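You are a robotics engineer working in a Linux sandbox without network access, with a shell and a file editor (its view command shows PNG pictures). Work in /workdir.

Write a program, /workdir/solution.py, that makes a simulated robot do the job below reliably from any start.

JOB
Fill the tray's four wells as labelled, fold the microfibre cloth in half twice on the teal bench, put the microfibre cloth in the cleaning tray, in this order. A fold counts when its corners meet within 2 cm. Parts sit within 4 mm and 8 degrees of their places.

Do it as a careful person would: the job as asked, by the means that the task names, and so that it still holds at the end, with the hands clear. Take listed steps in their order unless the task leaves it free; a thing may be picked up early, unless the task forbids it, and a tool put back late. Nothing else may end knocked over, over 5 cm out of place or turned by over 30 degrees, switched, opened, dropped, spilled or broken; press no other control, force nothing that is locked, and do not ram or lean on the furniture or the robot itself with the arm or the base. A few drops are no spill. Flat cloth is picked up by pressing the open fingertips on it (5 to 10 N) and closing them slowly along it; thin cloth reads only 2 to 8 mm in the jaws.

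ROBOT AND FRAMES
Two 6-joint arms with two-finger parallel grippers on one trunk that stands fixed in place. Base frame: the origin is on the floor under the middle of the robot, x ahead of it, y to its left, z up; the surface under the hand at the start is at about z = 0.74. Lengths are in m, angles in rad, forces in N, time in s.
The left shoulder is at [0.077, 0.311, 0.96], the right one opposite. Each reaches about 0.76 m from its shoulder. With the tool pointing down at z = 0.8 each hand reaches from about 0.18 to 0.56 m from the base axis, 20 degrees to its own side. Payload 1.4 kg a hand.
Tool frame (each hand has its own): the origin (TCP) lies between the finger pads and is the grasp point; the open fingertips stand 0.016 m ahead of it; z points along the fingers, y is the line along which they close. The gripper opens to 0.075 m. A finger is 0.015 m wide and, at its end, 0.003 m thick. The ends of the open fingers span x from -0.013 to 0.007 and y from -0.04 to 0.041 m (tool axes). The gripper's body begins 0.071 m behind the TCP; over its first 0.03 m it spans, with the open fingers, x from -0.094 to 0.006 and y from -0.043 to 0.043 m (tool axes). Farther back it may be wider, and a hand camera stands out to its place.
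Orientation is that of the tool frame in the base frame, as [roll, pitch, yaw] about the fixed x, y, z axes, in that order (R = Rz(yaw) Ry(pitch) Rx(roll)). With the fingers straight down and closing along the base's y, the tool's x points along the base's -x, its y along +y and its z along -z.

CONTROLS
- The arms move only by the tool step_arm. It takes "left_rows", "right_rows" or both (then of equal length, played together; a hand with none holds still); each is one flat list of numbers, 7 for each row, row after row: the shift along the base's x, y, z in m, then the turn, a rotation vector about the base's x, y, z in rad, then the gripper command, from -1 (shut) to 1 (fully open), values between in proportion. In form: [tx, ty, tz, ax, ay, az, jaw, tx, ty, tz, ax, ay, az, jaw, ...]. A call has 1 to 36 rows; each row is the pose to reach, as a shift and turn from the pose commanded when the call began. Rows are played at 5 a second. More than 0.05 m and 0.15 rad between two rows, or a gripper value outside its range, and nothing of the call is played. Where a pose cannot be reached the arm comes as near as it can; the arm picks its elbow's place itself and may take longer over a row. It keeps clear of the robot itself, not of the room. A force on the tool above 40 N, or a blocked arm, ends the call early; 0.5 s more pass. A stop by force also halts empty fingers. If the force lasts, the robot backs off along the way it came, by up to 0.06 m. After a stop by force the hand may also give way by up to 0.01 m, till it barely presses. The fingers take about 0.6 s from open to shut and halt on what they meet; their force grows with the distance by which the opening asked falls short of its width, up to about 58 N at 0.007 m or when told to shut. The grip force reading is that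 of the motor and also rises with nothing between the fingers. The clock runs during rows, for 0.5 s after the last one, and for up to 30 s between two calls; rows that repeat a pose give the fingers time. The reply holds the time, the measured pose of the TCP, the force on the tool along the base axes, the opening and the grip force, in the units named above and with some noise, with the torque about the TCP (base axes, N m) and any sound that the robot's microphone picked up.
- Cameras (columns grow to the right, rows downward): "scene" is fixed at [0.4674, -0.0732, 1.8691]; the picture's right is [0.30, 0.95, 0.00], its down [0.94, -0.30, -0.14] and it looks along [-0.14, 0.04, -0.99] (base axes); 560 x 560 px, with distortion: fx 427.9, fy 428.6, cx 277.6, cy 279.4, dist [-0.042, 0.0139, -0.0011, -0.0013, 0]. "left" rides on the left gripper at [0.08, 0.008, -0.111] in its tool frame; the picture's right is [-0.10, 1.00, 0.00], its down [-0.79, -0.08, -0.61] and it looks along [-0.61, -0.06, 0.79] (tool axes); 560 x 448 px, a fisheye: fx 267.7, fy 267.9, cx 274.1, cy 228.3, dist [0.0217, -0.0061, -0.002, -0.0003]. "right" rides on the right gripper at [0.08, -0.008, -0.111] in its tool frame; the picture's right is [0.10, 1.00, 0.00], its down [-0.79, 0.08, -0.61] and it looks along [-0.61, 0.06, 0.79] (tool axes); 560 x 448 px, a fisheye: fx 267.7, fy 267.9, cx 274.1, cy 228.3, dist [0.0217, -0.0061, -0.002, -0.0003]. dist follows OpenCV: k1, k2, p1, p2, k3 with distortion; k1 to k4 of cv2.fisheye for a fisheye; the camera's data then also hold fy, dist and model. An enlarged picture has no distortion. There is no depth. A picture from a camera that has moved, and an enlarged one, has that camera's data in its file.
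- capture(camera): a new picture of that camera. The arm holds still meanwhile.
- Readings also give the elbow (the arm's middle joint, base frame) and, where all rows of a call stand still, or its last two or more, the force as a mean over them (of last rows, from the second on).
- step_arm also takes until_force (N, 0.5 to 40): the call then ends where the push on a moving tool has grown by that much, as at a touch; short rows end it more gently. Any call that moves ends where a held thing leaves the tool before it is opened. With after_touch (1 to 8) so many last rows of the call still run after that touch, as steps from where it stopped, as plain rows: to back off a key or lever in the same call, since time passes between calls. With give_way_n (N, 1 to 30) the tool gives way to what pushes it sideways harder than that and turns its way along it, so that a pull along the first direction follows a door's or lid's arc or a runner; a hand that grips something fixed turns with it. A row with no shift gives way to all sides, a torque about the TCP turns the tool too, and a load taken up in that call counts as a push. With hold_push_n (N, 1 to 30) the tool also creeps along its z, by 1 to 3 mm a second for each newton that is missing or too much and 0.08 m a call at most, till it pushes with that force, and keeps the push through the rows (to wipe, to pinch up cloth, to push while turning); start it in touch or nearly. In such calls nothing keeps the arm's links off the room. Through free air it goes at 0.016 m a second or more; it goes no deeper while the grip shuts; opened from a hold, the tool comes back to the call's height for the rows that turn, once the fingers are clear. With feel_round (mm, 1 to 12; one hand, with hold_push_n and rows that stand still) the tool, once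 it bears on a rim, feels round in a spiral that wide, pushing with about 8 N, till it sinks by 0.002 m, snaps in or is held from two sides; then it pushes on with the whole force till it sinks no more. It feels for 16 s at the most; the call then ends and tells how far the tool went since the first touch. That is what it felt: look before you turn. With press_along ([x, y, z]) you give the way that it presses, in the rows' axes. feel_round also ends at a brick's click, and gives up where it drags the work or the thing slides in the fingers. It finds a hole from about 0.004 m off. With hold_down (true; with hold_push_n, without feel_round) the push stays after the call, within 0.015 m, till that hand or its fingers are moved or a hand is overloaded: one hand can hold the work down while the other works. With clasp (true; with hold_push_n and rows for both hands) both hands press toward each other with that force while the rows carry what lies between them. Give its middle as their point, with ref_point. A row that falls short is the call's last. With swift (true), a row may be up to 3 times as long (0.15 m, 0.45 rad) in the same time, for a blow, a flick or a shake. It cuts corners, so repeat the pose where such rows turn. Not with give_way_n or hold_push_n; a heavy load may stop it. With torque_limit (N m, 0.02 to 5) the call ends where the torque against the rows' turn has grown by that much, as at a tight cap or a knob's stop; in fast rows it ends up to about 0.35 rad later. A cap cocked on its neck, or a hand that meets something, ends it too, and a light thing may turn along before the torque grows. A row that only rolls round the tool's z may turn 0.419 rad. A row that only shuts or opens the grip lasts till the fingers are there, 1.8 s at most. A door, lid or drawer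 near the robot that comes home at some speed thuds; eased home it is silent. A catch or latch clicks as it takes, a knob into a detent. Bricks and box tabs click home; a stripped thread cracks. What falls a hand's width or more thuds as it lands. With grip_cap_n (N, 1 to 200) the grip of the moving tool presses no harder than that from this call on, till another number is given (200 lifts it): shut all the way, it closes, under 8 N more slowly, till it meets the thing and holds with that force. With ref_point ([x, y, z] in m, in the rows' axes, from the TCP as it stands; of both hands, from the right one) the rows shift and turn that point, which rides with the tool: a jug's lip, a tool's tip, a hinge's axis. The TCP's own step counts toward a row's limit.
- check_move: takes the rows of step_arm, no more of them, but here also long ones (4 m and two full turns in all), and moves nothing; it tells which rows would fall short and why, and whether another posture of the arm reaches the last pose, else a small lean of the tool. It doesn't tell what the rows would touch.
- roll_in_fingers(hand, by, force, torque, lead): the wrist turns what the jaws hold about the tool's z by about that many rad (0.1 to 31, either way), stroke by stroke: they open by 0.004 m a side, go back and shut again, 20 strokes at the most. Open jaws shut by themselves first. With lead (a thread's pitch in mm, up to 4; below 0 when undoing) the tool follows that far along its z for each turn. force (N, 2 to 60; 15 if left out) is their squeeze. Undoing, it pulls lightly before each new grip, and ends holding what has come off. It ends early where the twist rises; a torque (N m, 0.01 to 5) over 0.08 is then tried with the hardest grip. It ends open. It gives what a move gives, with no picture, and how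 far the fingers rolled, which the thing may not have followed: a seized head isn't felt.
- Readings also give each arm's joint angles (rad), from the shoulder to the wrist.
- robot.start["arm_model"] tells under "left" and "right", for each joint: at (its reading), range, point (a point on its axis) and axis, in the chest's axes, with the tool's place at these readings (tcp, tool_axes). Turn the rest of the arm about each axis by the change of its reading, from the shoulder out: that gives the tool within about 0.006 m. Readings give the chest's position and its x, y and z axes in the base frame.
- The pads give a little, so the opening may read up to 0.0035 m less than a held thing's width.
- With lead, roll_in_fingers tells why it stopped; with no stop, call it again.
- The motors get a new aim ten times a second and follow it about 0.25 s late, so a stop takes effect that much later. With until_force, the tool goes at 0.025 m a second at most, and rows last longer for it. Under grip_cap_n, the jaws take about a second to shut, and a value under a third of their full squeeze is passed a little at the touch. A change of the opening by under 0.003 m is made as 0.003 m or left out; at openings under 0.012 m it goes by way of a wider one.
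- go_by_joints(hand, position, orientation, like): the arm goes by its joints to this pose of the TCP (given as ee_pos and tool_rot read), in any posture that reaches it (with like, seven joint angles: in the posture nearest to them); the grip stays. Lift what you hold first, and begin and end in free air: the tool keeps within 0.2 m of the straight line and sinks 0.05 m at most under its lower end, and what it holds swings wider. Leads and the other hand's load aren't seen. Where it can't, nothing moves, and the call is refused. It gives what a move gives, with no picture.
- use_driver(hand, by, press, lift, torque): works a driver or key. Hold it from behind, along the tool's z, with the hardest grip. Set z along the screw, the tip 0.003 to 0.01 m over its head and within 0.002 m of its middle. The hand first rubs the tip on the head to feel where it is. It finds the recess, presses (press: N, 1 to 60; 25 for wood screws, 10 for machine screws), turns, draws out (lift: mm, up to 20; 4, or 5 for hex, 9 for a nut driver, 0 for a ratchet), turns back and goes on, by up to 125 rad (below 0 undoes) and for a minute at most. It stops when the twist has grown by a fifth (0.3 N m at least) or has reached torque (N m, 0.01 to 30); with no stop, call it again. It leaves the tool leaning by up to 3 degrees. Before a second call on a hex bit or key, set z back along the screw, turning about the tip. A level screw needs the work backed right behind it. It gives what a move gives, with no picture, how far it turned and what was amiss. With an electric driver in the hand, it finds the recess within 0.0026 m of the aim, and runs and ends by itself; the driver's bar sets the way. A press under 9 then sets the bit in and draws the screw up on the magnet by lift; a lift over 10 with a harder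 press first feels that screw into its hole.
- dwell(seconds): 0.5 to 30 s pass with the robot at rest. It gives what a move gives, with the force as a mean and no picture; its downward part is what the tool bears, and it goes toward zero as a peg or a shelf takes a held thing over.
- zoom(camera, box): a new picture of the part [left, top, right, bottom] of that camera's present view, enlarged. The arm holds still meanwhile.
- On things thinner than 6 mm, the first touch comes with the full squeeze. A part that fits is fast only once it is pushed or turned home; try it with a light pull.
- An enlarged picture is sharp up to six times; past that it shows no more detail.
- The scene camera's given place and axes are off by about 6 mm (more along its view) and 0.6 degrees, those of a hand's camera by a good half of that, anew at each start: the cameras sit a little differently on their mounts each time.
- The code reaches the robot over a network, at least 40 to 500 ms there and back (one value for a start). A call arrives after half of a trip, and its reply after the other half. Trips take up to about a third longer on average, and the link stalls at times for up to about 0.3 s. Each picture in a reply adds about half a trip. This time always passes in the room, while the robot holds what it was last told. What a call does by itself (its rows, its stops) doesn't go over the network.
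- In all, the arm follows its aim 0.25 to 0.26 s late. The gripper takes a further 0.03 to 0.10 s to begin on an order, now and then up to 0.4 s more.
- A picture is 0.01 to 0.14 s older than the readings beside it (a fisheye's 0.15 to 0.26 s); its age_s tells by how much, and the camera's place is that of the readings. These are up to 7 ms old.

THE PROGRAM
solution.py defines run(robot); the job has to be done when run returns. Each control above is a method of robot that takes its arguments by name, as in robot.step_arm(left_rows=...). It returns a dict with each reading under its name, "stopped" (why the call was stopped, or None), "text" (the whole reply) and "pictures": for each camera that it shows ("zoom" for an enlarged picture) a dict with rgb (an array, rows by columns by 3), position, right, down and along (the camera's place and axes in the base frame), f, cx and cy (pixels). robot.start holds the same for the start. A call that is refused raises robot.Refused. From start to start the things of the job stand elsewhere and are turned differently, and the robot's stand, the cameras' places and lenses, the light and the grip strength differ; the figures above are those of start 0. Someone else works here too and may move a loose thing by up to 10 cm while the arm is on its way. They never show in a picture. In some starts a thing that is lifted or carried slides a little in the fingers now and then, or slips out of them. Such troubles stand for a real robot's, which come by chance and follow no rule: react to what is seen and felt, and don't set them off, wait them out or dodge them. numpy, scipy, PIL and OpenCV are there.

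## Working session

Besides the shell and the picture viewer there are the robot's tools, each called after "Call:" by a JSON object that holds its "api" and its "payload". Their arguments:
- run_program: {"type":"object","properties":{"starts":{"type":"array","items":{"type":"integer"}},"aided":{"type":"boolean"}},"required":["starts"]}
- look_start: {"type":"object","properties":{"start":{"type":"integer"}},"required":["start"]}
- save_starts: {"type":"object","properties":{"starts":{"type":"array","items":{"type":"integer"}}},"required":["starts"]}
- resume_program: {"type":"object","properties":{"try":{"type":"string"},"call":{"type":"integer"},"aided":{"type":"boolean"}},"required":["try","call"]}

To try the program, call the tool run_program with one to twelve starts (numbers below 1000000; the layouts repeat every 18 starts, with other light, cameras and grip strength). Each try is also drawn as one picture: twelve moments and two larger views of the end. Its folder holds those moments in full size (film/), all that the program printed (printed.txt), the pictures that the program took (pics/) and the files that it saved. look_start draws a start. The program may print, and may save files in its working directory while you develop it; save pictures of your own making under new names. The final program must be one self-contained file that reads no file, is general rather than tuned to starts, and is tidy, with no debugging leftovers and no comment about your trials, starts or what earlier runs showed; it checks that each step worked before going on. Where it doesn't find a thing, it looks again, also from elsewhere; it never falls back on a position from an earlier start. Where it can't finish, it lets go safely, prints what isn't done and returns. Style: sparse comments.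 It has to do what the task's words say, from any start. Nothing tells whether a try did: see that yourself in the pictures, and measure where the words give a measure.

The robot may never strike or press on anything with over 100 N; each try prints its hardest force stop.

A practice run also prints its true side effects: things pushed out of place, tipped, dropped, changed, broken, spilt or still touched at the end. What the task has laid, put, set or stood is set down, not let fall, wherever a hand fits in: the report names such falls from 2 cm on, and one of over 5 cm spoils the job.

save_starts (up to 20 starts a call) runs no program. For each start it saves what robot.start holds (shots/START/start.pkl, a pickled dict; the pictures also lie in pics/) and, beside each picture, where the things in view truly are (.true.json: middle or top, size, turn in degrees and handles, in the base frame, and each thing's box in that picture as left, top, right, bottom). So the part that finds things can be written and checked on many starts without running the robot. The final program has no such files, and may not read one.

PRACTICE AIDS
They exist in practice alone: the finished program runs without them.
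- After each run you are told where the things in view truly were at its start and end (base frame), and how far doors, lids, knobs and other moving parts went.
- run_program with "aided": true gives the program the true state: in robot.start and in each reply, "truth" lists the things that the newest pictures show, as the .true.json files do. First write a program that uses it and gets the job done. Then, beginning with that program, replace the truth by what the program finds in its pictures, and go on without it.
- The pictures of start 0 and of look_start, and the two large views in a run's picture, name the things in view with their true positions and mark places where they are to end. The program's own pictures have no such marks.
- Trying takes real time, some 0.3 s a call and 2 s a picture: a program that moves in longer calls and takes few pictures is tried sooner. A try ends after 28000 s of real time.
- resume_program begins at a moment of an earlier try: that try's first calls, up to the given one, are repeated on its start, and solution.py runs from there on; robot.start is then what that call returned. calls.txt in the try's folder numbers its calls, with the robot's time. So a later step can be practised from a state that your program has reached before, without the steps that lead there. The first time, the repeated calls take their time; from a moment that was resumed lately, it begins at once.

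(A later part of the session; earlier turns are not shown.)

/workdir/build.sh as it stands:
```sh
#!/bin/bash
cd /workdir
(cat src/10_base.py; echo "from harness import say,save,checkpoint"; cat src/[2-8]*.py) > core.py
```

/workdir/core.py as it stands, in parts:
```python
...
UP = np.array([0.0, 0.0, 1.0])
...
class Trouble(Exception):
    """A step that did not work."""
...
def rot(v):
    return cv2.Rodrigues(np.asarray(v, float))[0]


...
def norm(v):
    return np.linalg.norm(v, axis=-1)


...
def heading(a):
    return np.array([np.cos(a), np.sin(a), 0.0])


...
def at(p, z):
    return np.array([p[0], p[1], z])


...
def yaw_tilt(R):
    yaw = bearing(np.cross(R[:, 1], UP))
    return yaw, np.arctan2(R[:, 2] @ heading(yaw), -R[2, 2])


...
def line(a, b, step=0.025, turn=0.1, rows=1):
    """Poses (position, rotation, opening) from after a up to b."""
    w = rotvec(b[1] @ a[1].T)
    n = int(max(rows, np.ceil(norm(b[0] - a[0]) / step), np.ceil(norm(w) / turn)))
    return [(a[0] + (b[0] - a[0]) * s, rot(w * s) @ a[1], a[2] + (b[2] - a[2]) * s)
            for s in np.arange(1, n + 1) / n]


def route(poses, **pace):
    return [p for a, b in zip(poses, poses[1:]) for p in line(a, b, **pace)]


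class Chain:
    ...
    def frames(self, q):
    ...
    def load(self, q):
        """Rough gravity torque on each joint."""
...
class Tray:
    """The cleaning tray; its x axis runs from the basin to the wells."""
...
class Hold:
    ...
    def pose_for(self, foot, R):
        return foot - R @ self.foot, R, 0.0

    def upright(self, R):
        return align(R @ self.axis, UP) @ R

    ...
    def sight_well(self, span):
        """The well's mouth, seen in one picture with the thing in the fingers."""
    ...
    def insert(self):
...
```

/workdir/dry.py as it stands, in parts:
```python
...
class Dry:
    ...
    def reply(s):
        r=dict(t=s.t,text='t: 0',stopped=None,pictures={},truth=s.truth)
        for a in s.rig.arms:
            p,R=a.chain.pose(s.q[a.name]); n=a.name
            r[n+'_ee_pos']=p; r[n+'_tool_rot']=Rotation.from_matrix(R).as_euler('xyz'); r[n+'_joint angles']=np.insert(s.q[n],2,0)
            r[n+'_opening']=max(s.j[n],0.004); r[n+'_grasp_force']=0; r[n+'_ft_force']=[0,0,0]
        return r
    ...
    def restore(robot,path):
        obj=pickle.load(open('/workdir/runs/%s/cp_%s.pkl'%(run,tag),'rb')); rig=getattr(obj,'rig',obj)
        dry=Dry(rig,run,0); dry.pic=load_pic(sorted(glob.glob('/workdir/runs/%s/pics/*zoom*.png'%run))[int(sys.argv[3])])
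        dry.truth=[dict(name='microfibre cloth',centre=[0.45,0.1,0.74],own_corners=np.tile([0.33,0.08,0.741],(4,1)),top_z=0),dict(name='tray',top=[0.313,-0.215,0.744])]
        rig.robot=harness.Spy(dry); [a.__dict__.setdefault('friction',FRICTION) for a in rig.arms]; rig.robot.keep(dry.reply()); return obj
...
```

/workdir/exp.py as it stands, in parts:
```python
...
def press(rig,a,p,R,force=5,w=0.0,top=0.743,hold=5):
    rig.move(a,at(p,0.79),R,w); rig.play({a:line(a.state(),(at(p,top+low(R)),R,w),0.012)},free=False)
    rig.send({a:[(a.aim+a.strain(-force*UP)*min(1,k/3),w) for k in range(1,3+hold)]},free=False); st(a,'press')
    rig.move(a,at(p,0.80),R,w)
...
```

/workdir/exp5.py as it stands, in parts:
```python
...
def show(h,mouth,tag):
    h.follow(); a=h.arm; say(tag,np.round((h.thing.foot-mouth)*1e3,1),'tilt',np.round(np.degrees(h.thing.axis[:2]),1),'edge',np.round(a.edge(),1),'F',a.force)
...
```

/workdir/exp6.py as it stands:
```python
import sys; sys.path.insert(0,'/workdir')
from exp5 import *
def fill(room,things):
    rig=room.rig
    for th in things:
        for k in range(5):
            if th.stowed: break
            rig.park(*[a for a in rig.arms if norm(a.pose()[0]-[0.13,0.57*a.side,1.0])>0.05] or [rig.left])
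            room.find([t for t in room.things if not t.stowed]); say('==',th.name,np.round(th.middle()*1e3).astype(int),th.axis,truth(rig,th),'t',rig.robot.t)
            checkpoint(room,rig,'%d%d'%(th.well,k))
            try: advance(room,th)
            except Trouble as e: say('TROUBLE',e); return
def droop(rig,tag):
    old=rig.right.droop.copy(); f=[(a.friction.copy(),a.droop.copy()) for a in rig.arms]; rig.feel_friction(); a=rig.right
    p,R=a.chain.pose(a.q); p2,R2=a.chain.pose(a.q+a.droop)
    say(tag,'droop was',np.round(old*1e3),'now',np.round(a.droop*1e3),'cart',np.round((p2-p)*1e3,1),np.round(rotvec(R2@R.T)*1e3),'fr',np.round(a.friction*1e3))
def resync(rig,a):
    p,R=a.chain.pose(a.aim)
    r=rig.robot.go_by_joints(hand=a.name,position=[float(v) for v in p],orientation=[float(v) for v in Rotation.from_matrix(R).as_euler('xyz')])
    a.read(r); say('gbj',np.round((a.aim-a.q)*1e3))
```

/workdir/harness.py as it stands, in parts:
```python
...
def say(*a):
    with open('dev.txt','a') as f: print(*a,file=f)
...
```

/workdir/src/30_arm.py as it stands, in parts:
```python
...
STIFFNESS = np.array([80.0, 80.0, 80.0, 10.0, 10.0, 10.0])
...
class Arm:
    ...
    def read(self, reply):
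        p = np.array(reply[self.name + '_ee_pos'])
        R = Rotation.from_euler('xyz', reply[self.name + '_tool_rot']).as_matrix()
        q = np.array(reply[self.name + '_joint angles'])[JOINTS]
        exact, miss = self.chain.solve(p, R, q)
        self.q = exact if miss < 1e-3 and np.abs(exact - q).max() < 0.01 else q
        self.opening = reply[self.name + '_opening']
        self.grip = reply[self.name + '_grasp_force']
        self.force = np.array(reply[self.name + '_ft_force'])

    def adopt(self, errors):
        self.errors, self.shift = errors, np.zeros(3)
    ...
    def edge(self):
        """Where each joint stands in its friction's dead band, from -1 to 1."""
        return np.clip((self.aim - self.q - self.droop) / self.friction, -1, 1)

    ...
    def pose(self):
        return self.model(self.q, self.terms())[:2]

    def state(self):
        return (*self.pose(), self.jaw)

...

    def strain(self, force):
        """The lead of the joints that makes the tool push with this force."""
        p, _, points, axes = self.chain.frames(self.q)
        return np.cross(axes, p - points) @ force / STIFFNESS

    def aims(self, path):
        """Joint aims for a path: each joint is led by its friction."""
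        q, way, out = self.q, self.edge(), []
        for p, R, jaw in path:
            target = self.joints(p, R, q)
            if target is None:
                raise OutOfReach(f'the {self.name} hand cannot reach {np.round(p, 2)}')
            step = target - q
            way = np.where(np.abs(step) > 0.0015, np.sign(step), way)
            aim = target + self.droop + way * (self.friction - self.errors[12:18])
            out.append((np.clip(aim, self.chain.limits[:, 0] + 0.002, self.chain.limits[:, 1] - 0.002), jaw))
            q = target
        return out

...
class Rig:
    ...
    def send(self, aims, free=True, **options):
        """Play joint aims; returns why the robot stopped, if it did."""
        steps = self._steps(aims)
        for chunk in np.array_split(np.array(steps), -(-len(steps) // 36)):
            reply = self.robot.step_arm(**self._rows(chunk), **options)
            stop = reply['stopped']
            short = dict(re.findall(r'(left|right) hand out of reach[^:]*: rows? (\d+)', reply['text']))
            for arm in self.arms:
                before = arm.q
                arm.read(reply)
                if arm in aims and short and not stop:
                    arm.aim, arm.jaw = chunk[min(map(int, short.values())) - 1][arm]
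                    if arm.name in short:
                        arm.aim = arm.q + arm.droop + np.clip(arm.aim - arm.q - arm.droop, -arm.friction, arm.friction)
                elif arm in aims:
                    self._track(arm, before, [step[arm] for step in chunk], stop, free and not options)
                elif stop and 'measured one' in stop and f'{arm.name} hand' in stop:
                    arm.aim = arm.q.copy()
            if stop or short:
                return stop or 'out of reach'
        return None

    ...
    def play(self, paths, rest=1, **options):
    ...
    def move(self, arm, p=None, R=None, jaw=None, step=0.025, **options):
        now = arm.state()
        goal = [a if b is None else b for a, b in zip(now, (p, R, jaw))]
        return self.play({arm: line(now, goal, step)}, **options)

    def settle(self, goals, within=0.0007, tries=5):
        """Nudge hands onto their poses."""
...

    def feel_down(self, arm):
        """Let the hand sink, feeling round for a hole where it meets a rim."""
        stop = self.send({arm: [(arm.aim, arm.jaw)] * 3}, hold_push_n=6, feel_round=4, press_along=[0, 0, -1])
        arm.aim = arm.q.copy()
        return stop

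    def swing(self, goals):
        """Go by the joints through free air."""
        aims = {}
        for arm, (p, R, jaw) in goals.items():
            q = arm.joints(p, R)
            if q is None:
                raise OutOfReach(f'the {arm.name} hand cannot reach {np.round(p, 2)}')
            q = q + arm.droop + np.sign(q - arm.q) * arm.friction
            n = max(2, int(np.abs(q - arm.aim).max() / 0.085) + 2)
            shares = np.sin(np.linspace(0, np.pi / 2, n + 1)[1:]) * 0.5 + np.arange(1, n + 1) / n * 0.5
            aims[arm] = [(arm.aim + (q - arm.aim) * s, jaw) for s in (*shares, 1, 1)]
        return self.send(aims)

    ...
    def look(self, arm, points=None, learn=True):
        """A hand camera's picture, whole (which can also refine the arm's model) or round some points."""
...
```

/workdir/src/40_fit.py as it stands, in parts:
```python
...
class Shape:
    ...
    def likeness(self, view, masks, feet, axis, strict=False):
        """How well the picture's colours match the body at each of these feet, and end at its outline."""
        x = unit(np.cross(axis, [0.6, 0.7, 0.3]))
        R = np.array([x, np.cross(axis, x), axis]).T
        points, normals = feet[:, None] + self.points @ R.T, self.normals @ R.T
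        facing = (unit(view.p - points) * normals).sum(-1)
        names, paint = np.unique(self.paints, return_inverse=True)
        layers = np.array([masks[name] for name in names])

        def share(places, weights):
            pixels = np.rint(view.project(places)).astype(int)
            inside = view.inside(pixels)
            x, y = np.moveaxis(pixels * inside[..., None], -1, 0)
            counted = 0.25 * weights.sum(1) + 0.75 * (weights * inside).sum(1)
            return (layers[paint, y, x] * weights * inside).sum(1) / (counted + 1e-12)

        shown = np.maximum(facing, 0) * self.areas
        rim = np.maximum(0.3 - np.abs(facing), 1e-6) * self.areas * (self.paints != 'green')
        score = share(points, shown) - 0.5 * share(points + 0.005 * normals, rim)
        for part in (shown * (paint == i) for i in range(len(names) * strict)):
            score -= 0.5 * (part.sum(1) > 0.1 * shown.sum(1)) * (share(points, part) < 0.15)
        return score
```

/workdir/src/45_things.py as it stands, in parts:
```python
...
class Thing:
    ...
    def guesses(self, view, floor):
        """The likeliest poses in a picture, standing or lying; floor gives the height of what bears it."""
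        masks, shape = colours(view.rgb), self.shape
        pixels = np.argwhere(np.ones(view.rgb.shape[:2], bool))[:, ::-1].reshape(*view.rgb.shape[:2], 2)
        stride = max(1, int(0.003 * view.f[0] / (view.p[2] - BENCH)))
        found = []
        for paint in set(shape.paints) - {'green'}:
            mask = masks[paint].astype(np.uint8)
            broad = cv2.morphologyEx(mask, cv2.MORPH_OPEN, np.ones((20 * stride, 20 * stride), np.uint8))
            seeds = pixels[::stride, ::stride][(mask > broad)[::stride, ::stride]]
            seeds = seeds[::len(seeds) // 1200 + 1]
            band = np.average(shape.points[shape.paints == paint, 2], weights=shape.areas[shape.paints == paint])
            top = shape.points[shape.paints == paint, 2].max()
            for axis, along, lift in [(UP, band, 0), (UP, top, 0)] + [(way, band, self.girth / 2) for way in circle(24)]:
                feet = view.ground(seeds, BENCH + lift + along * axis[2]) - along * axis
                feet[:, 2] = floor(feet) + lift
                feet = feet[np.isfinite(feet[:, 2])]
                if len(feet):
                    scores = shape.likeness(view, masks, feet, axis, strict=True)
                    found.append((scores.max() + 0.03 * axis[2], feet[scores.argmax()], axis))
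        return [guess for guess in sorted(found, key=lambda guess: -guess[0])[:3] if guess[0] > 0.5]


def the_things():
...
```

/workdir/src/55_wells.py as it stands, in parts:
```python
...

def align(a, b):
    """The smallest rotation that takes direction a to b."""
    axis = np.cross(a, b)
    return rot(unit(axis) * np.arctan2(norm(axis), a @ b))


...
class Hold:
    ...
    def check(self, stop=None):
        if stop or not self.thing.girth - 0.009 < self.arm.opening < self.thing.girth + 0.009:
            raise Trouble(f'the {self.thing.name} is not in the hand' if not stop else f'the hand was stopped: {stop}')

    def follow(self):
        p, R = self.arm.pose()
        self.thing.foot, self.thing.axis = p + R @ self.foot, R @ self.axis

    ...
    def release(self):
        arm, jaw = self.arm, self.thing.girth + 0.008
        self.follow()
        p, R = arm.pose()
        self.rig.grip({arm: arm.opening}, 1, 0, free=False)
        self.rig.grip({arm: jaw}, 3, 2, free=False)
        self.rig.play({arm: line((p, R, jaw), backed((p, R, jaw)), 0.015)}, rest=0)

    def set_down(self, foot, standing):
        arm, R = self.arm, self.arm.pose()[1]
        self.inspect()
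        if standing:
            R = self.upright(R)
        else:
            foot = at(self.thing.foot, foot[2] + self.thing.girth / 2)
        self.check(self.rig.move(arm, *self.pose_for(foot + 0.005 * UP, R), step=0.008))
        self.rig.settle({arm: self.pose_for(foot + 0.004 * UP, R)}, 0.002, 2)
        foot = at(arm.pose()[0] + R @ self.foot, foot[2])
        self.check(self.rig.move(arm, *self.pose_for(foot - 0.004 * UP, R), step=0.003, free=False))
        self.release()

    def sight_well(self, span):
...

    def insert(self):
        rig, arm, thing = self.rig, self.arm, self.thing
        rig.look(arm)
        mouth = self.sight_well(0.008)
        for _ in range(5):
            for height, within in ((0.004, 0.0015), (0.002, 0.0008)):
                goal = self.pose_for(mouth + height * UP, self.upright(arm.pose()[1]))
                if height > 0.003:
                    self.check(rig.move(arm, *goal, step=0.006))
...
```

Call:
{"api": "resume_program", "payload": {"try": "129_start221", "call": 71, "aided": true}}

```text
start 221: the program ran to its end; ended at 266 s after 58 calls; force stops 0; side effects: none; picture: runs/131_start221/film.png
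truly, at the start (base frame, m): air blower middle [0.613, 0.305, 0.792], turned -54.0 degrees; screen cleaner middle [0.427, 0.417, 0.794], turned 116.0 degrees; dust brush middle [0.452, 0.228, 0.781], turned 15.0 degrees; swab tube middle [0.479, 0.302, 0.779], turned -125.0 degrees; microfibre cloth middle [0.51, 0.041, 0.742], its own corners [[0.321, 0.159, 0.741], [0.388, -0.146, 0.741], [0.699, -0.074, 0.741], [0.63, 0.223, 0.741]], 99% lying open; teal bench top [0.598, -0.275, 0.74], turned -90.0 degrees; tray top [0.413, -0.265, 0.744], turned -90.0 degrees; cleaning tray middle [0.45, -0.265, 0.754], turned -90.0 degrees
truly, at the end (base frame, m): air blower middle [0.613, 0.305, 0.792], turned -54.0 degrees; screen cleaner middle [0.427, 0.417, 0.794], turned 116.0 degrees; dust brush middle [0.303, 0.0, 0.781], turned -30.0 degrees; swab tube middle [0.561, -0.345, 0.783], turned 127.0 degrees; microfibre cloth middle [0.51, 0.041, 0.742], its own corners [[0.321, 0.159, 0.741], [0.388, -0.146, 0.741], [0.699, -0.074, 0.741], [0.63, 0.223, 0.741]], 99% lying open; teal bench top [0.598, -0.275, 0.74], turned -90.0 degrees; tray top [0.413, -0.265, 0.744], turned -90.0 degrees; bridge bar middle [0.314, -0.665, 0.745], turned -90.0 degrees; thumb nut middle [0.37, -0.665, 0.747], turned 0.0 degrees; white phone middle [0.383, -0.54, 0.745], turned -90.0 degrees; thumb nut middle [0.428, -0.665, 0.747], turned 0.0 degrees; pressure plate middle [0.383, -0.79, 0.748], turned -90.0 degrees
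```

```bash
cd /workdir; cut -c1-260 runs/131*/dev.txt
```

```text
droop0 [-0.  2. -1. -5. -5. -5.]
settled [2.6 0.1 2.8] tilt [-1.  -0.3] q [0.79 0.64]
   [8 step_arm t=157.0] ['the right tool went since the first touch: [-0.0005, 0.0, -0.0003]']
felt [ 1.3  2.3 -1.4] tilt [-4.4 -0.9] [-6.9  1.2  6.5]
settled [-3.2  0.5 -1.8] tilt [ 1.  -0.5] q [0.69 0.61]
   [19 step_arm t=188.5] ['the right tool went since the first touch: [-0.0004, -0.0001, -0.0004]']
felt [  0.7  -1.2 -24.2] tilt [-4.2  0.2] [-4.9  0.4  6.9]
stowed True [-1.3 -0.6  2. ] [0.68 0.74]
after droop was [ -4. -30. -78.  38.   2.  -7.] now [ -2. -21. -77.  43.  -4.  -4.] cart [ 7.8 -1.2 29.4] [ -2. -55.   3.] fr [ 8. 23. 27. 21. 13.  8.]
gbj [ -9. -36. -18.  19. -16. -12.]
after gbj droop was [ -2. -21. -77.  43.  -4.  -4.] now [ 2. -4. -9.  3.  3.  4.] cart [1.5 0.3 4.4] [ -3. -11.  -3.] fr [ 9. 34. 12. 26. 14. 13.]
== dust brush [454 228 780] [0. 0. 1.] true [452 228 781] tilt 0 t 210.0
CHECKPOINT 10 call 31 t 210.0
picked dust brush left open 23.7 grip 16.3 seat [ 6.4 -0.4 45.8] [-11.3   0.2 -56.2]
seat [ 6.5  0.5 45.5] [-11.1   0.2 -56.2]
un
    try: f(robot)
         ~^^^^^^^
  File "solution.py", line 10, in run
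    fill(room,room.things); rig.park(*rig.arms); checkpoint(room,rig,'full')
    ~~~~^^^^^^^^^^^^^^^^^^
  File "/workdir/exp6.py", line 9, in fill
    room.find([t for t in room.things if not t.stowed]); say('==',th.name,np.round(th.middle()*1e3).astype(int),th.axis,truth(rig,th),'t',rig.robot.t)
                                                                                   ~~~~~~~~~^^
  File "/workdir/core.py", line 933, in middle
    return self.foot + self.axis * self.shape.height / 2
           ~~~~~~~~~~^~~~~~~~~~~~~~~~~~~~~~~~~~~~~~~~~~~
TypeError: unsupported operand type(s) for +: 'NoneType' and 'float'
```

```bash
cd /workdir; python - <<'E'
p='src/45_things.py'; s=open(p).read()
s=s.replace("strict=True)","strict=axis[2] < 0.5)")
open(p,'w').write(s)
p='src/40_fit.py'; s=open(p).read()
s=s.replace("range(len(names) * strict)","range(len(names) if strict else 0)")
open(p,'w').write(s)
p='src/30_arm.py'; s=open(p).read()
s=s.replace('''        self.force = np.array(reply[self.name + '_ft_force'])
''','''        self.force = np.array(reply[self.name + '_ft_force'])
        self.torque = np.array(reply[self.name + '_wrist_torque'])
''')
s=s.replace('''    def aims(self, path):''','''    def lead(self):
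        """How far the joints' aims lie ahead of them, by the motors' torque."""
        return -self.strain(self.force) - self.chain.frames(self.q)[3] @ self.torque / STIFFNESS

    def aims(self, path):''')
s=s.replace('''    def feel_down(self, arm):''','''    def feel_down(self, arm, width=4):''').replace("feel_round=4","feel_round=width").replace('''        arm.aim = arm.q.copy()
        return stop''','''        arm.aim = arm.q + arm.lead()
        return stop''')
open(p,'w').write(s)
E
./build.sh
cat >> exp6.py <<'E'
def spy_lead(rig):
    old=rig.send; log=[]
    def send(*a,**k):
        r=old(*a,**k); arm=rig.right; log.append((arm.q.copy(),arm.aim.copy(),arm.lead(),arm.force,arm.torque,'feel_round' in k)); pickle.dump(log,open('lead.pkl','wb')); return r
    rig.send=send
def feel_test(h,trials):
    rig,arm=h.rig,h.arm; rig.look(arm); mouth=h.sight_well(0.008)
    for o,w in trials:
        g=mouth+np.r_[o,0]/1000; R=h.upright(arm.pose()[1])
        rig.move(arm,*h.pose_for(g+0.004*UP,R),step=0.006); rig.settle({arm:h.pose_for(g+0.003*UP,R)},0.0008,3); m0=mouth; mouth=h.sight_well(0.003); show(h,mouth,'hover w%d'%w); s0=h.foot
        t=rig.robot.t; stop=rig.feel_down(arm,w); show(h,mouth,'   felt %.0f s'%(rig.robot.t-t))
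        rig.move(arm,at(arm.pose()[0],h.pose_for(mouth+0.012*UP,R)[0][2]),step=0.006); m0=mouth; mouth=h.sight_well(0.004); say('   tray moved',np.round((mouth-m0)*1e3,1),'seat',np.round((h.foot-s0)*1e3,1),'droop',np.round(arm.droop*1e3))
E
cat > solution.py <<'E'
import sys; sys.path.insert(0,'/workdir')
from exp6 import *
@guarded
def run(robot):
    h=restore(robot,'129_start221/cp_w0.pkl'); room=h.room; rig=room.rig
    for t,n in zip(room.things,the_things()): t.shape=n.shape; t.stowed=False; t.setbacks=0
    spy_lead(rig); a=rig.right; p,R=a.pose()
    for d,w in (((0,0,0.03),(0,0.1,0)),((-0.03,0.02,0.05),(0.1,0,0)),((-0.02,-0.02,0.02),(0,0,0.2)),((0,0.01,0.04),(-0.1,0,-0.1)),((-0.03,0,0.02),(0,-0.1,0)),((0,0,0),(0,0,0))):
        rig.move(a,p+np.array(d),rot(w)@R)
    feel_test(h,[(o,w) for o in ((2.5,0),(-2.5,0),(0,2.5),(0,-2.5)) for w in (4,8)])
E
```

```text
(no output)
```

Call:
{"api": "resume_program", "payload": {"try": "129_start221", "call": 71, "aided": true}}

```text
start 221: the program ran to its end; ended at 132 s after 0 calls; force stops 0; side effects: ct swabs is still touched; picture: runs/132_start221/film.png
truly, at the start (base frame, m): air blower middle [0.613, 0.305, 0.792], turned -54.0 degrees; screen cleaner middle [0.427, 0.417, 0.794], turned 116.0 degrees; dust brush middle [0.452, 0.228, 0.781], turned 15.0 degrees; swab tube middle [0.479, 0.302, 0.779], turned -125.0 degrees; microfibre cloth middle [0.51, 0.041, 0.742], its own corners [[0.321, 0.159, 0.741], [0.388, -0.146, 0.741], [0.699, -0.074, 0.741], [0.63, 0.223, 0.741]], 99% lying open; teal bench top [0.598, -0.275, 0.74], turned -90.0 degrees; tray top [0.413, -0.265, 0.744], turned -90.0 degrees; cleaning tray middle [0.45, -0.265, 0.754], turned -90.0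 degrees
truly, at the end (base frame, m): air blower middle [0.613, 0.305, 0.792], turned -54.0 degrees; screen cleaner middle [0.427, 0.417, 0.794], turned 116.0 degrees; dust brush middle [0.452, 0.228, 0.781], turned 15.0 degrees; swab tube middle [0.558, -0.345, 0.832], turned 129.0 degrees; microfibre cloth middle [0.51, 0.041, 0.742], its own corners [[0.321, 0.159, 0.741], [0.388, -0.146, 0.741], [0.699, -0.074, 0.741], [0.63, 0.223, 0.741]], 99% lying open; teal bench top [0.598, -0.275, 0.74], turned -90.0 degrees; tray top [0.413, -0.265, 0.744], turned -90.0 degrees; cleaning tray middle [0.45, -0.265, 0.754], turned -90.0 degrees; green pad middle [0.523, -0.5, 0.744], turned 0.0 degrees; white phone middle [0.383, -0.54, 0.745], turned -90.0 degrees; leaflet middle [0.767, -0.665, 0.873], turned -90.0 degrees
```

```bash
cd /workdir; cut -c1-200 runs/132*/dev.txt; python - <<'E'
import pickle,numpy as np
np.set_printoptions(precision=2,suppress=True,linewidth=200)
L=pickle.load(open('/workdir/runs/132_start221/lead.pkl','rb'))
for q,aim,lead,F,T,f in L[:16]: print(np.round((aim-q)*1e3),np.round(lead*1e3),F,T,f)
E
```

```text
ir/exp.py", line 100, in run
    try: f(robot)
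         ~^^^^^^^
  File "solution.py", line 9, in run
    rig.move(a,p+np.array(d),rot(w)@R)
    ~~~~~~~~^^^^^^^^^^^^^^^^^^^^^^^^^^
  File "/workdir/core.py", line 593, in move
    return self.play({arm: line(now, goal, step)}, **options)
           ~~~~~~~~~^^^^^^^^^^^^^^^^^^^^^^^^^^^^^^^^^^^^^^^^^
  File "/workdir/core.py", line 586, in play
    aims[arm] = arm.aims(path[:-1] + ease if far else path)
                ~~~~~~~~^^^^^^^^^^^^^^^^^^^^^^^^^^^^^^^^^^^
  File "/workdir/core.py", line 447, in aims
    raise OutOfReach(f'the {self.name} hand cannot reach {np.round(p, 2)}')
core.OutOfReach: the right hand cannot reach [ 0.56 -0.34  0.87]
Traceback (most recent call last):
  File "<stdin>", line 3, in <module>
FileNotFoundError: [Errno 2] No such file or directory: '/workdir/runs/132_start221/lead.pkl'
```

```bash
cd /workdir; python - <<'E'
s=open('solution.py').read()
s=s.replace("for d,w in (((0,0,0.03),(0,0.1,0)),((-0.03,0.02,0.05),(0.1,0,0)),((-0.02,-0.02,0.02),(0,0,0.2)),((0,0.01,0.04),(-0.1,0,-0.1)),((-0.03,0,0.02),(0,-0.1,0)),((0,0,0),(0,0,0))):",
"for d,w in (((-0.03,0,0.02),(0,0.05,0)),((-0.06,0.02,0.04),(0.1,0,0)),((-0.04,-0.02,0.02),(0,0,0.2)),((-0.07,0.01,0.04),(-0.1,0,-0.1)),((-0.03,0,0.01),(0,-0.1,0)),((0,0,0),(0,0,0))):")
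open('solution.py','w').write(s)
E
```

```text
(no output)
```

Call:
{"api": "resume_program", "payload": {"try": "129_start221", "call": 71, "aided": true}}

```text
start 221: the program ran to its end; ended at 167 s after 14 calls; force stops 0; side effects: ct swabs is still touched; picture: runs/133_start221/film.png
truly, at the start (base frame, m): air blower middle [0.613, 0.305, 0.792], turned -54.0 degrees; screen cleaner middle [0.427, 0.417, 0.794], turned 116.0 degrees; dust brush middle [0.452, 0.228, 0.781], turned 15.0 degrees; swab tube middle [0.479, 0.302, 0.779], turned -125.0 degrees; microfibre cloth middle [0.51, 0.041, 0.742], its own corners [[0.321, 0.159, 0.741], [0.388, -0.146, 0.741], [0.699, -0.074, 0.741], [0.63, 0.223, 0.741]], 99% lying open; teal bench top [0.598, -0.275, 0.74], turned -90.0 degrees; tray top [0.413, -0.265, 0.744], turned -90.0 degrees; cleaning tray middle [0.45, -0.265, 0.754], turned -90.0 degrees
truly, at the end (base frame, m): air blower middle [0.613, 0.305, 0.792], turned -54.0 degrees; screen cleaner middle [0.427, 0.417, 0.794], turned 116.0 degrees; dust brush middle [0.452, 0.228, 0.781], turned 15.0 degrees; swab tube middle [0.524, -0.342, 0.808], turned 129.0 degrees; microfibre cloth middle [0.51, 0.041, 0.742], its own corners [[0.321, 0.159, 0.741], [0.388, -0.146, 0.741], [0.699, -0.074, 0.741], [0.63, 0.223, 0.741]], 99% lying open; teal bench top [0.598, -0.275, 0.74], turned -90.0 degrees; tray top [0.413, -0.265, 0.744], turned -90.0 degrees; cleaning tray middle [0.45, -0.265, 0.754], turned -90.0 degrees; green pad middle [0.523, -0.5, 0.744], turned 0.0 degrees; white phone middle [0.383, -0.54, 0.745], turned -90.0 degrees; leaflet middle [0.767, -0.665, 0.873], turned -90.0 degrees
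```

```bash
cd /workdir; cut -c1-200 runs/133*/dev.txt; python - <<'E'
import pickle,numpy as np
np.set_printoptions(precision=2,suppress=True,linewidth=200)
L=pickle.load(open('/workdir/runs/133_start221/lead.pkl','rb'))
for q,aim,lead,F,T,f in L[:16]: print(np.round((aim-q)*1e3),np.round(lead*1e3),F,T,f)
E
```

```text
hover w4 [ 4.3 -0.1  1.1] tilt [-1.1 -0.2] edge [-0.9  1.   1.  -1.  -0.8 -1. ] F [-1.7  1.1  1.4]
   [12 step_arm t=165.3] ['the right tool went since the first touch: [-0.0004, 0.0001, -0.0002]']
   felt 18 s [ 6.4  0.3 -0.7] tilt [-4.7 -0.1] edge [ 0.4  1.  -0.9 -1.  -0.1  0.3] F [-7.5  0.5  6. ]
   tray moved [-0.8  0.7 -0.6] seat [-5.3  0.2  0.6] droop [ -3. -14.  -4. -75.  -3.  -1.]
settle({arm:h.pose_for(g+0.003*UP,R)},0.0008,3); m0=mouth; mouth=h.sight_well(0.003); show(h,mouth,'hover w%d'%w); s0=h.foot
    ~~~~~~~~^^^^^^^^^^^^^^^^^^^^^^^^^^^^^^^^^^^^^^^^^^
  File "/workdir/core.py", line 593, in move
    return self.play({arm: line(now, goal, step)}, **options)
           ~~~~~~~~~^^^^^^^^^^^^^^^^^^^^^^^^^^^^^^^^^^^^^^^^^
  File "/workdir/core.py", line 586, in play
    aims[arm] = arm.aims(path[:-1] + ease if far else path)
                ~~~~~~~~^^^^^^^^^^^^^^^^^^^^^^^^^^^^^^^^^^^
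  File "/workdir/core.py", line 447, in aims
    raise OutOfReach(f'the {self.name} hand cannot reach {np.round(p, 2)}')
core.OutOfReach: the right hand cannot reach [ 0.56 -0.34  0.82]

[-10. -35.  19.  17.  10. -15.] [ -0.  13.  25. 174.   4.  -2.] [ 6.9 -0.6  0.7] [ 0.02 -0.07 -0.01] False
[  4. -37.  16. -25. -16.  13.] [  2.   1.  18. 135.  -7.   4.] [ 5.9 -0.8 -0.6] [0.   0.1  0.04] False
[-11.  31. -28.  14.  14. -14.] [  -8.  -12.  -23. -139.   29.  -18.] [-5.6  2.3 -1.1] [ 0.05 -0.05 -0.05] False
[  7. -42.  22. -22.  16.  13.] [  0.  12.  24. 133.   1.   3.] [ 5.7 -0.6  1.3] [0.06 0.06 0.06] False
[-10.  25. -24. -26. -17. -13.] [  -1.  -10.  -22. -134.    2.   -5.] [-5.1  0.8 -0.5] [ 0.    0.08 -0.04] False
[  5.  27. -23.  23.  12.  11.] [  -6.  -13.  -26. -186.   20.   -1.] [-7.7  1.5 -0.5] [ 0.06 -0.05  0.03] False
[-11.  20.  23. -37. -16. -14.] [ -2.   4.  -3. -53.  -3.  -4.] [-1.8  0.5  1.3] [-0.07  0.09 -0.04] False
[-11.  18.  29. -43. -16. -16.] [ -5.   4.  -3. -52.  11.  -7.] [-1.7  1.1  1.4] [-0.03  0.09 -0.04] False
[ -14.  113. -162.  119.  -12.  -14.] [   1.   24.   -7. -165.   -6.    3.] [-7.5  0.5  6. ] [-0.06 -0.07  0.01] True
[   0.  -41.  -28. -122.   -7.    2.] [ -1.  -5.  -6. -27.   3.   4.] [-1.3  0.2 -0.6] [ 0.01 -0.04  0.04] False
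```

```bash
cd /workdir; python - <<'E'
p='src/30_arm.py'; s=open(p).read()
a=s.index("    def lead(self):"); b=s.index("    def aims(self, path):"); s=s[:a]+s[b:]
a=s.index("    def feel_down("); b=s.index("    def swing("); s=s[:a]+s[b:]
s=s.replace("        self.torque = np.array(reply[self.name + '_wrist_torque'])\n","")
open(p,'w').write(s)
p='src/55_wells.py'; s=open(p).read()
a=s.index("    def insert(self):"); b=s.index("        self.release()\n        thing.foot, thing.axis = mouth")
s=s[:a]+'''    def leaning(self):
        """The hand's orientation with the thing leaning back, so that one side of its foot dips; and its heading."""
        R = self.upright(self.arm.pose()[1])
        ahead = heading(yaw_tilt(R)[0])
        return rot(2 * DIP / self.thing.girth * np.cross(ahead, UP)) @ R, ahead

    def hover(self, mouth, within):
        R, ahead = self.leaning()
        goal = self.pose_for(mouth + 0.004 * ahead + (DIP + 0.003) * UP, R)
        if norm(goal[0] - self.arm.pose()[0]) > 0.004:
            self.check(self.rig.move(self.arm, *goal, step=0.006))
        self.rig.settle({self.arm: goal}, within, 3)

    def slip_in(self, mouth):
        """Dip the foot's edge into the well, draw it to the wall and stand the thing up; tells whether it sank."""
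        R, ahead = self.leaning()
        keys = [self.pose_for(mouth + out * ahead - down * UP, T) for out, down, T in
                ((0.004, 0.002, R), (-0.004, 0.005, R), (-0.001, 0.012, self.upright(R)))]
        self.check(self.rig.play({self.arm: route([self.arm.state(), *keys], step=0.002, turn=0.035)}, free=False))
        self.follow()
        return self.thing.foot[2] < mouth[2] - 0.006

    def insert(self):
        rig, arm, thing = self.rig, self.arm, self.thing
        rig.look(arm)
        mouth = self.sight_well(0.008)
        for _ in range(5):
            self.hover(mouth, 0.002)
            mouth = self.sight_well(0.004)
            self.hover(mouth, 0.001)
            self.follow(); say('settled',np.round((self.thing.foot-mouth)*1e3,1),'tilt',np.round(np.degrees(self.thing.axis[:2]),1),'q',np.round(self.thing.quality,2))
            sunk = self.slip_in(mouth)
            say('slipped',np.round((self.thing.foot-mouth)*1e3,1),'tilt',np.round(np.degrees(self.thing.axis[:2]),1),arm.force)
            if sunk:
                break
            self.check(rig.move(arm, *self.pose_for(mouth + 0.012 * UP, self.leaning()[0]), step=0.006))
            mouth = self.sight_well(0.006)
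        else:
            raise Trouble(f'the {thing.name} does not go into its well')
        bottom = self.pose_for(mouth - (Tray.DEPTH + 0.003) * UP, self.upright(arm.pose()[1]))
        self.check(rig.move(arm, *bottom, step=0.003, free=False))
        self.follow(); say('bottom',np.round((self.thing.foot-mouth)*1e3,1),'tilt',np.round(np.degrees(self.thing.axis[:2]),1),arm.force)
'''+s[b:]
s=s.replace('''def align(a, b):''','''DIP = 0.0024


def align(a, b):''',1)
open(p,'w').write(s)
E
./build.sh
cat >> exp6.py <<'E'
def tilt_test(h,offs):
    rig,arm=h.rig,h.arm; rig.look(arm); mouth=h.sight_well(0.008)
    for o in offs:
        e=np.r_[o,0]/1000; h.hover(mouth+e,0.002); mouth=h.sight_well(0.004); h.hover(mouth+e,0.001); show(h,mouth,'hover %s'%str(o)); s0=h.foot
        ok=h.slip_in(mouth+e); show(h,mouth,'   %s'%ok); R=h.upright(arm.pose()[1])
        if ok: rig.move(arm,*h.pose_for(mouth+e-0.0265*UP,R),step=0.003,free=False); show(h,mouth,'   bottom')
        rig.play({arm:route([arm.state(),h.pose_for(mouth+0.002*UP,R),h.pose_for(mouth+0.012*UP,h.leaning()[0])],step=0.005)}); m0=mouth; mouth=h.sight_well(0.005); say('   tray moved',np.round((mouth-m0)*1e3,1),'seat',np.round((h.foot-s0)*1e3,1))
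E
cat > solution.py <<'E'
import sys; sys.path.insert(0,'/workdir')
from exp6 import *
@guarded
def run(robot):
    h=restore(robot,'129_start221/cp_w0.pkl'); room=h.room; rig=room.rig
    for t,n in zip(room.things,the_things()): t.shape=n.shape; t.stowed=False; t.setbacks=0
    tilt_test(h,[(0,0),(0,0),(2,0),(-2,0),(0,2),(0,-2),(2,2),(-2,-2)])
E
```

```text
(no output)
```

Call:
{"api": "resume_program", "payload": {"try": "129_start221", "call": 71, "aided": true}}

```text
start 221: the program ran to its end; ended at 200 s after 45 calls; force stops 0; side effects: ct swabs is still touched; picture: runs/134_start221/film.png
truly, at the start (base frame, m): air blower middle [0.613, 0.305, 0.792], turned -54.0 degrees; screen cleaner middle [0.427, 0.417, 0.794], turned 116.0 degrees; dust brush middle [0.452, 0.228, 0.781], turned 15.0 degrees; swab tube middle [0.479, 0.302, 0.779], turned -125.0 degrees; microfibre cloth middle [0.51, 0.041, 0.742], its own corners [[0.321, 0.159, 0.741], [0.388, -0.146, 0.741], [0.699, -0.074, 0.741], [0.63, 0.223, 0.741]], 99% lying open; teal bench top [0.598, -0.275, 0.74], turned -90.0 degrees; tray top [0.413, -0.265, 0.744], turned -90.0 degrees; cleaning tray middle [0.45, -0.265, 0.754], turned -90.0 degrees
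truly, at the end (base frame, m): air blower middle [0.613, 0.305, 0.792], turned -54.0 degrees; screen cleaner middle [0.427, 0.417, 0.794], turned 116.0 degrees; dust brush middle [0.452, 0.228, 0.781], turned 15.0 degrees; swab tube middle [0.548, -0.342, 0.81], turned 129.0 degrees; microfibre cloth middle [0.51, 0.041, 0.742], its own corners [[0.321, 0.159, 0.741], [0.388, -0.146, 0.741], [0.699, -0.074, 0.741], [0.63, 0.223, 0.741]], 99% lying open; teal bench top [0.598, -0.275, 0.74], turned -90.0 degrees; tray top [0.408, -0.262, 0.744], turned -91.0 degrees; cleaning tray middle [0.445, -0.263, 0.754], turned -91.0 degrees; green pad middle [0.523, -0.5, 0.744], turned 0.0 degrees; white phone middle [0.383, -0.54, 0.745], turned -90.0 degrees; leaflet middle [0.767, -0.665, 0.873], turned -90.0 degrees
```

```bash
cd /workdir; cut -c1-160 runs/134*/dev.txt
```

```text
hover (0, 0) [ 7.6 -2.4  6. ] tilt [-16.8   3.4] edge [ 0.8 -1.   0.6 -0.9  0.9  1. ] F [ 2.6 -0.7  0.3]
   False [ 7.7  0.9 -0.4] tilt [-2.  -0.1] edge [-1.   1.  -0.7  1.  -0.7  0.8] F [-6.9  0.9  0.7]
   tray moved [-1.2 -0.2  0.1] seat [-1.5  0.   0.2]
hover (0, 0) [ 3.  -0.6  3.5] tilt [-14.6   1.9] edge [-0.8 -1.  -0.8 -1.  -1.  -0.7] F [-1.1  0.2 -2.3]
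   False [8.3 3.2 0. ] tilt [-2.1  0.8] edge [-0.   1.  -0.8  1.  -1.  -0.7] F [-7.9 -0.1  2. ]
   tray moved [ 0.4 -0.2  0.4] seat [-1.1  0.2 -0.4]
hover (2, 0) [ 5.2 -0.6  4.6] tilt [-14.8   2. ] edge [-1.   1.  -1.  -1.   0.9 -1. ] F [-4.5  1.2  1.1]
   False [9.4 2.2 0.3] tilt [-2.1  0.3] edge [ 0.5  1.  -1.   1.  -1.   0.6] F [-8.  -0.2  1.7]
   tray moved [ 0.2 -0.1  0.5] seat [ 0.7 -0.  -0.1]
hover (-2, 0) [ 1.6 -1.6 12.1] tilt [-15.9   2.2] edge [-0.8  1.  -1.   1.   1.   0.9] F [-5.7  1.   0.7]
   False [ 0.9  2.  -1. ] tilt [-1.1  0.8] edge [ 0.3  1.  -0.8  0.8 -1.   0.3] F [-6.1 -0.9  1.3]
   tray moved [-5.4 -0.7  0. ] seat [-2.2 -0.3 -0.1]
hover (0, 2) [3.6 2.1 4.5] tilt [-15.5   2.6] edge [ 0.7  1.  -1.  -1.  -0.9 -1. ] F [-4.7  0.4 -0.2]
 ok=h.slip_in(mouth+e); show(h,mouth,'   %s'%ok); R=h.upright(arm.pose()[1])
  File "/workdir/core.py", line 1315, in slip_in
    self.check(self.rig.play({self.arm: route([self.arm.state(), *keys], step=0.002, turn=0.035)}, free=False))
               ~~~~~~~~~~~~~^^^^^^^^^^^^^^^^^^^^^^^^^^^^^^^^^^^^^^^^^^^^^^^^^^^^^^^^^^^^^^^^^^^^^^^^^^^^^^^^^^
  File "/workdir/core.py", line 581, in play
    aims[arm] = arm.aims(path[:-1] + ease if far else path)
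                ~~~~~~~~^^^^^^^^^^^^^^^^^^^^^^^^^^^^^^^^^^^
  File "/workdir/core.py", line 442, in aims
    raise OutOfReach(f'the {self.name} hand cannot reach {np.round(p, 2)}')
core.OutOfReach: the right hand cannot reach [ 0.55 -0.34  0.81]
```

```bash
cd /workdir; python - <<'E'
p='src/30_arm.py'; s=open(p).read()
s=s.replace('''    def strain(self, force):
        """The lead of the joints that makes the tool push with this force."""
        p, _, points, axes = self.chain.frames(self.q)
        return np.cross(axes, p - points) @ force / STIFFNESS
''','''    def strain(self, force, spot=np.zeros(3)):
        """The lead of the joints that makes a spot of the tool push with this force."""
        p, R, points, axes = self.chain.frames(self.q)
        return np.cross(axes, p + R @ spot - points) @ force / STIFFNESS
''')
s=s.replace('''        q, way, out = self.q, self.edge(), []
''','''        q, led, way, out = self.q, self.q, self.edge(), []
''').replace('''            step = target - q
            way = np.where(np.abs(step) > 0.0015, np.sign(step), way)
''','''            moves = np.abs(target - led) > 0.0015
            way, led = np.where(moves, np.sign(target - led), way), np.where(moves, target, led)
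''')
open(p,'w').write(s)
p='src/55_wells.py'; s=open(p).read()
s=s.replace("DIP = 0.0024","DIP = 0.0016")
a=s.index("    def slip_in("); b=s.index("    def insert(self):")
s=s[:a]+'''    def press(self, foot, R, force, rows=5):
        """Bring the foot toward a place, where it is to bear on what it meets with a force."""
        arm = self.arm
        aims = arm.aims(line(arm.state(), self.pose_for(foot, R), 0.003, 0.03, rows))
        lead = arm.strain(force, self.foot)
        rows = [(aim + lead * min(1, (k + 1) / 3), jaw) for k, (aim, jaw) in enumerate(aims + aims[-1:] * 2)]
        self.check(self.rig.send({arm: rows}, free=False))
        self.follow()

    def slip_in(self, mouth):
        """Dip the foot's edge into the well, draw it to the wall and stand the thing up; tells whether it sank."""
        R, ahead = self.leaning()
        for out, down, T, pull, push in ((0.003, 0.0, R, 0.0, 1.0), (-0.002, 0.001, R, 0.7, 1.5),
                                         (-0.001, 0.003, self.upright(R), 0.5, 3.0)):
            self.press(mouth + out * ahead - down * UP, T, -pull * ahead - push * UP)
            say('     ',np.round((self.thing.foot-mouth)*1e3,1),'tilt',np.round(np.degrees(self.thing.axis[:2]),1),np.round(self.arm.edge(),1))
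        return self.thing.foot[2] < mouth[2] - 0.003

'''+s[b:]
open(p,'w').write(s)
s=open('exp6.py').read()
s=s.replace("rig.move(arm,*h.pose_for(mouth+e-0.0265*UP,R),step=0.003,free=False)","h.press(mouth+e-0.0235*UP,R,-3*UP)")
open('exp6.py','w').write(s)
E
./build.sh; python - <<'E'
import sys; sys.path.insert(0,'/workdir')
from core import *
import pickle
h=pickle.load(open('/workdir/runs/129_start221/cp_w0.pkl','rb')); a=h.arm
print(a.q,yaw_tilt(a.pose()[1]),a.pose()[0],h.foot,h.axis); print(a.chain.frames(a.q)[2])
E
```

```text
[-0.0941  1.0278  0.8152  1.1223  1.5594  0.0242] (np.float64(-0.16166459967889216), np.float64(0.19695172157927757)) [ 0.5553 -0.3443  0.8453] [ 0.0067 -0.0015  0.053 ] [-0.1971  0.0097 -0.9803]
[[ 0.06   -0.2999  0.9191]
 [ 0.0799 -0.3017  0.96  ]
 [ 0.305  -0.323   1.0964]
 [ 0.5559 -0.3467  1.0883]
 [ 0.6076 -0.3516  1.0224]
 [ 0.575  -0.3481  0.9807]]
```

Call:
{"api": "resume_program", "payload": {"try": "129_start221", "call": 71, "aided": true}}

```text
start 221: the program ran to its end; ended at 269 s after 85 calls; force stops 0; side effects: ct swabs is still touched; picture: runs/135_start221/film.png
truly, at the start (base frame, m): air blower middle [0.613, 0.305, 0.792], turned -54.0 degrees; screen cleaner middle [0.427, 0.417, 0.794], turned 116.0 degrees; dust brush middle [0.452, 0.228, 0.781], turned 15.0 degrees; swab tube middle [0.479, 0.302, 0.779], turned -125.0 degrees; microfibre cloth middle [0.51, 0.041, 0.742], its own corners [[0.321, 0.159, 0.741], [0.388, -0.146, 0.741], [0.699, -0.074, 0.741], [0.63, 0.223, 0.741]], 99% lying open; teal bench top [0.598, -0.275, 0.74], turned -90.0 degrees; tray top [0.413, -0.265, 0.744], turned -90.0 degrees; cleaning tray middle [0.45, -0.265, 0.754], turned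 -90.0 degrees
truly, at the end (base frame, m): air blower middle [0.613, 0.305, 0.792], turned -54.0 degrees; screen cleaner middle [0.427, 0.417, 0.794], turned 116.0 degrees; dust brush middle [0.452, 0.228, 0.781], turned 15.0 degrees; swab tube middle [0.554, -0.344, 0.816], turned 130.0 degrees; microfibre cloth middle [0.51, 0.041, 0.742], its own corners [[0.321, 0.159, 0.741], [0.388, -0.146, 0.741], [0.699, -0.074, 0.741], [0.63, 0.223, 0.741]], 99% lying open; teal bench top [0.598, -0.275, 0.74], turned -90.0 degrees; tray top [0.412, -0.265, 0.744], turned -90.0 degrees; cleaning tray middle [0.449, -0.265, 0.754], turned -90.0 degrees; green pad middle [0.523, -0.5, 0.744], turned 0.0 degrees; white phone middle [0.383, -0.54, 0.745], turned -90.0 degrees; leaflet middle [0.767, -0.665, 0.873], turned -90.0 degrees
```

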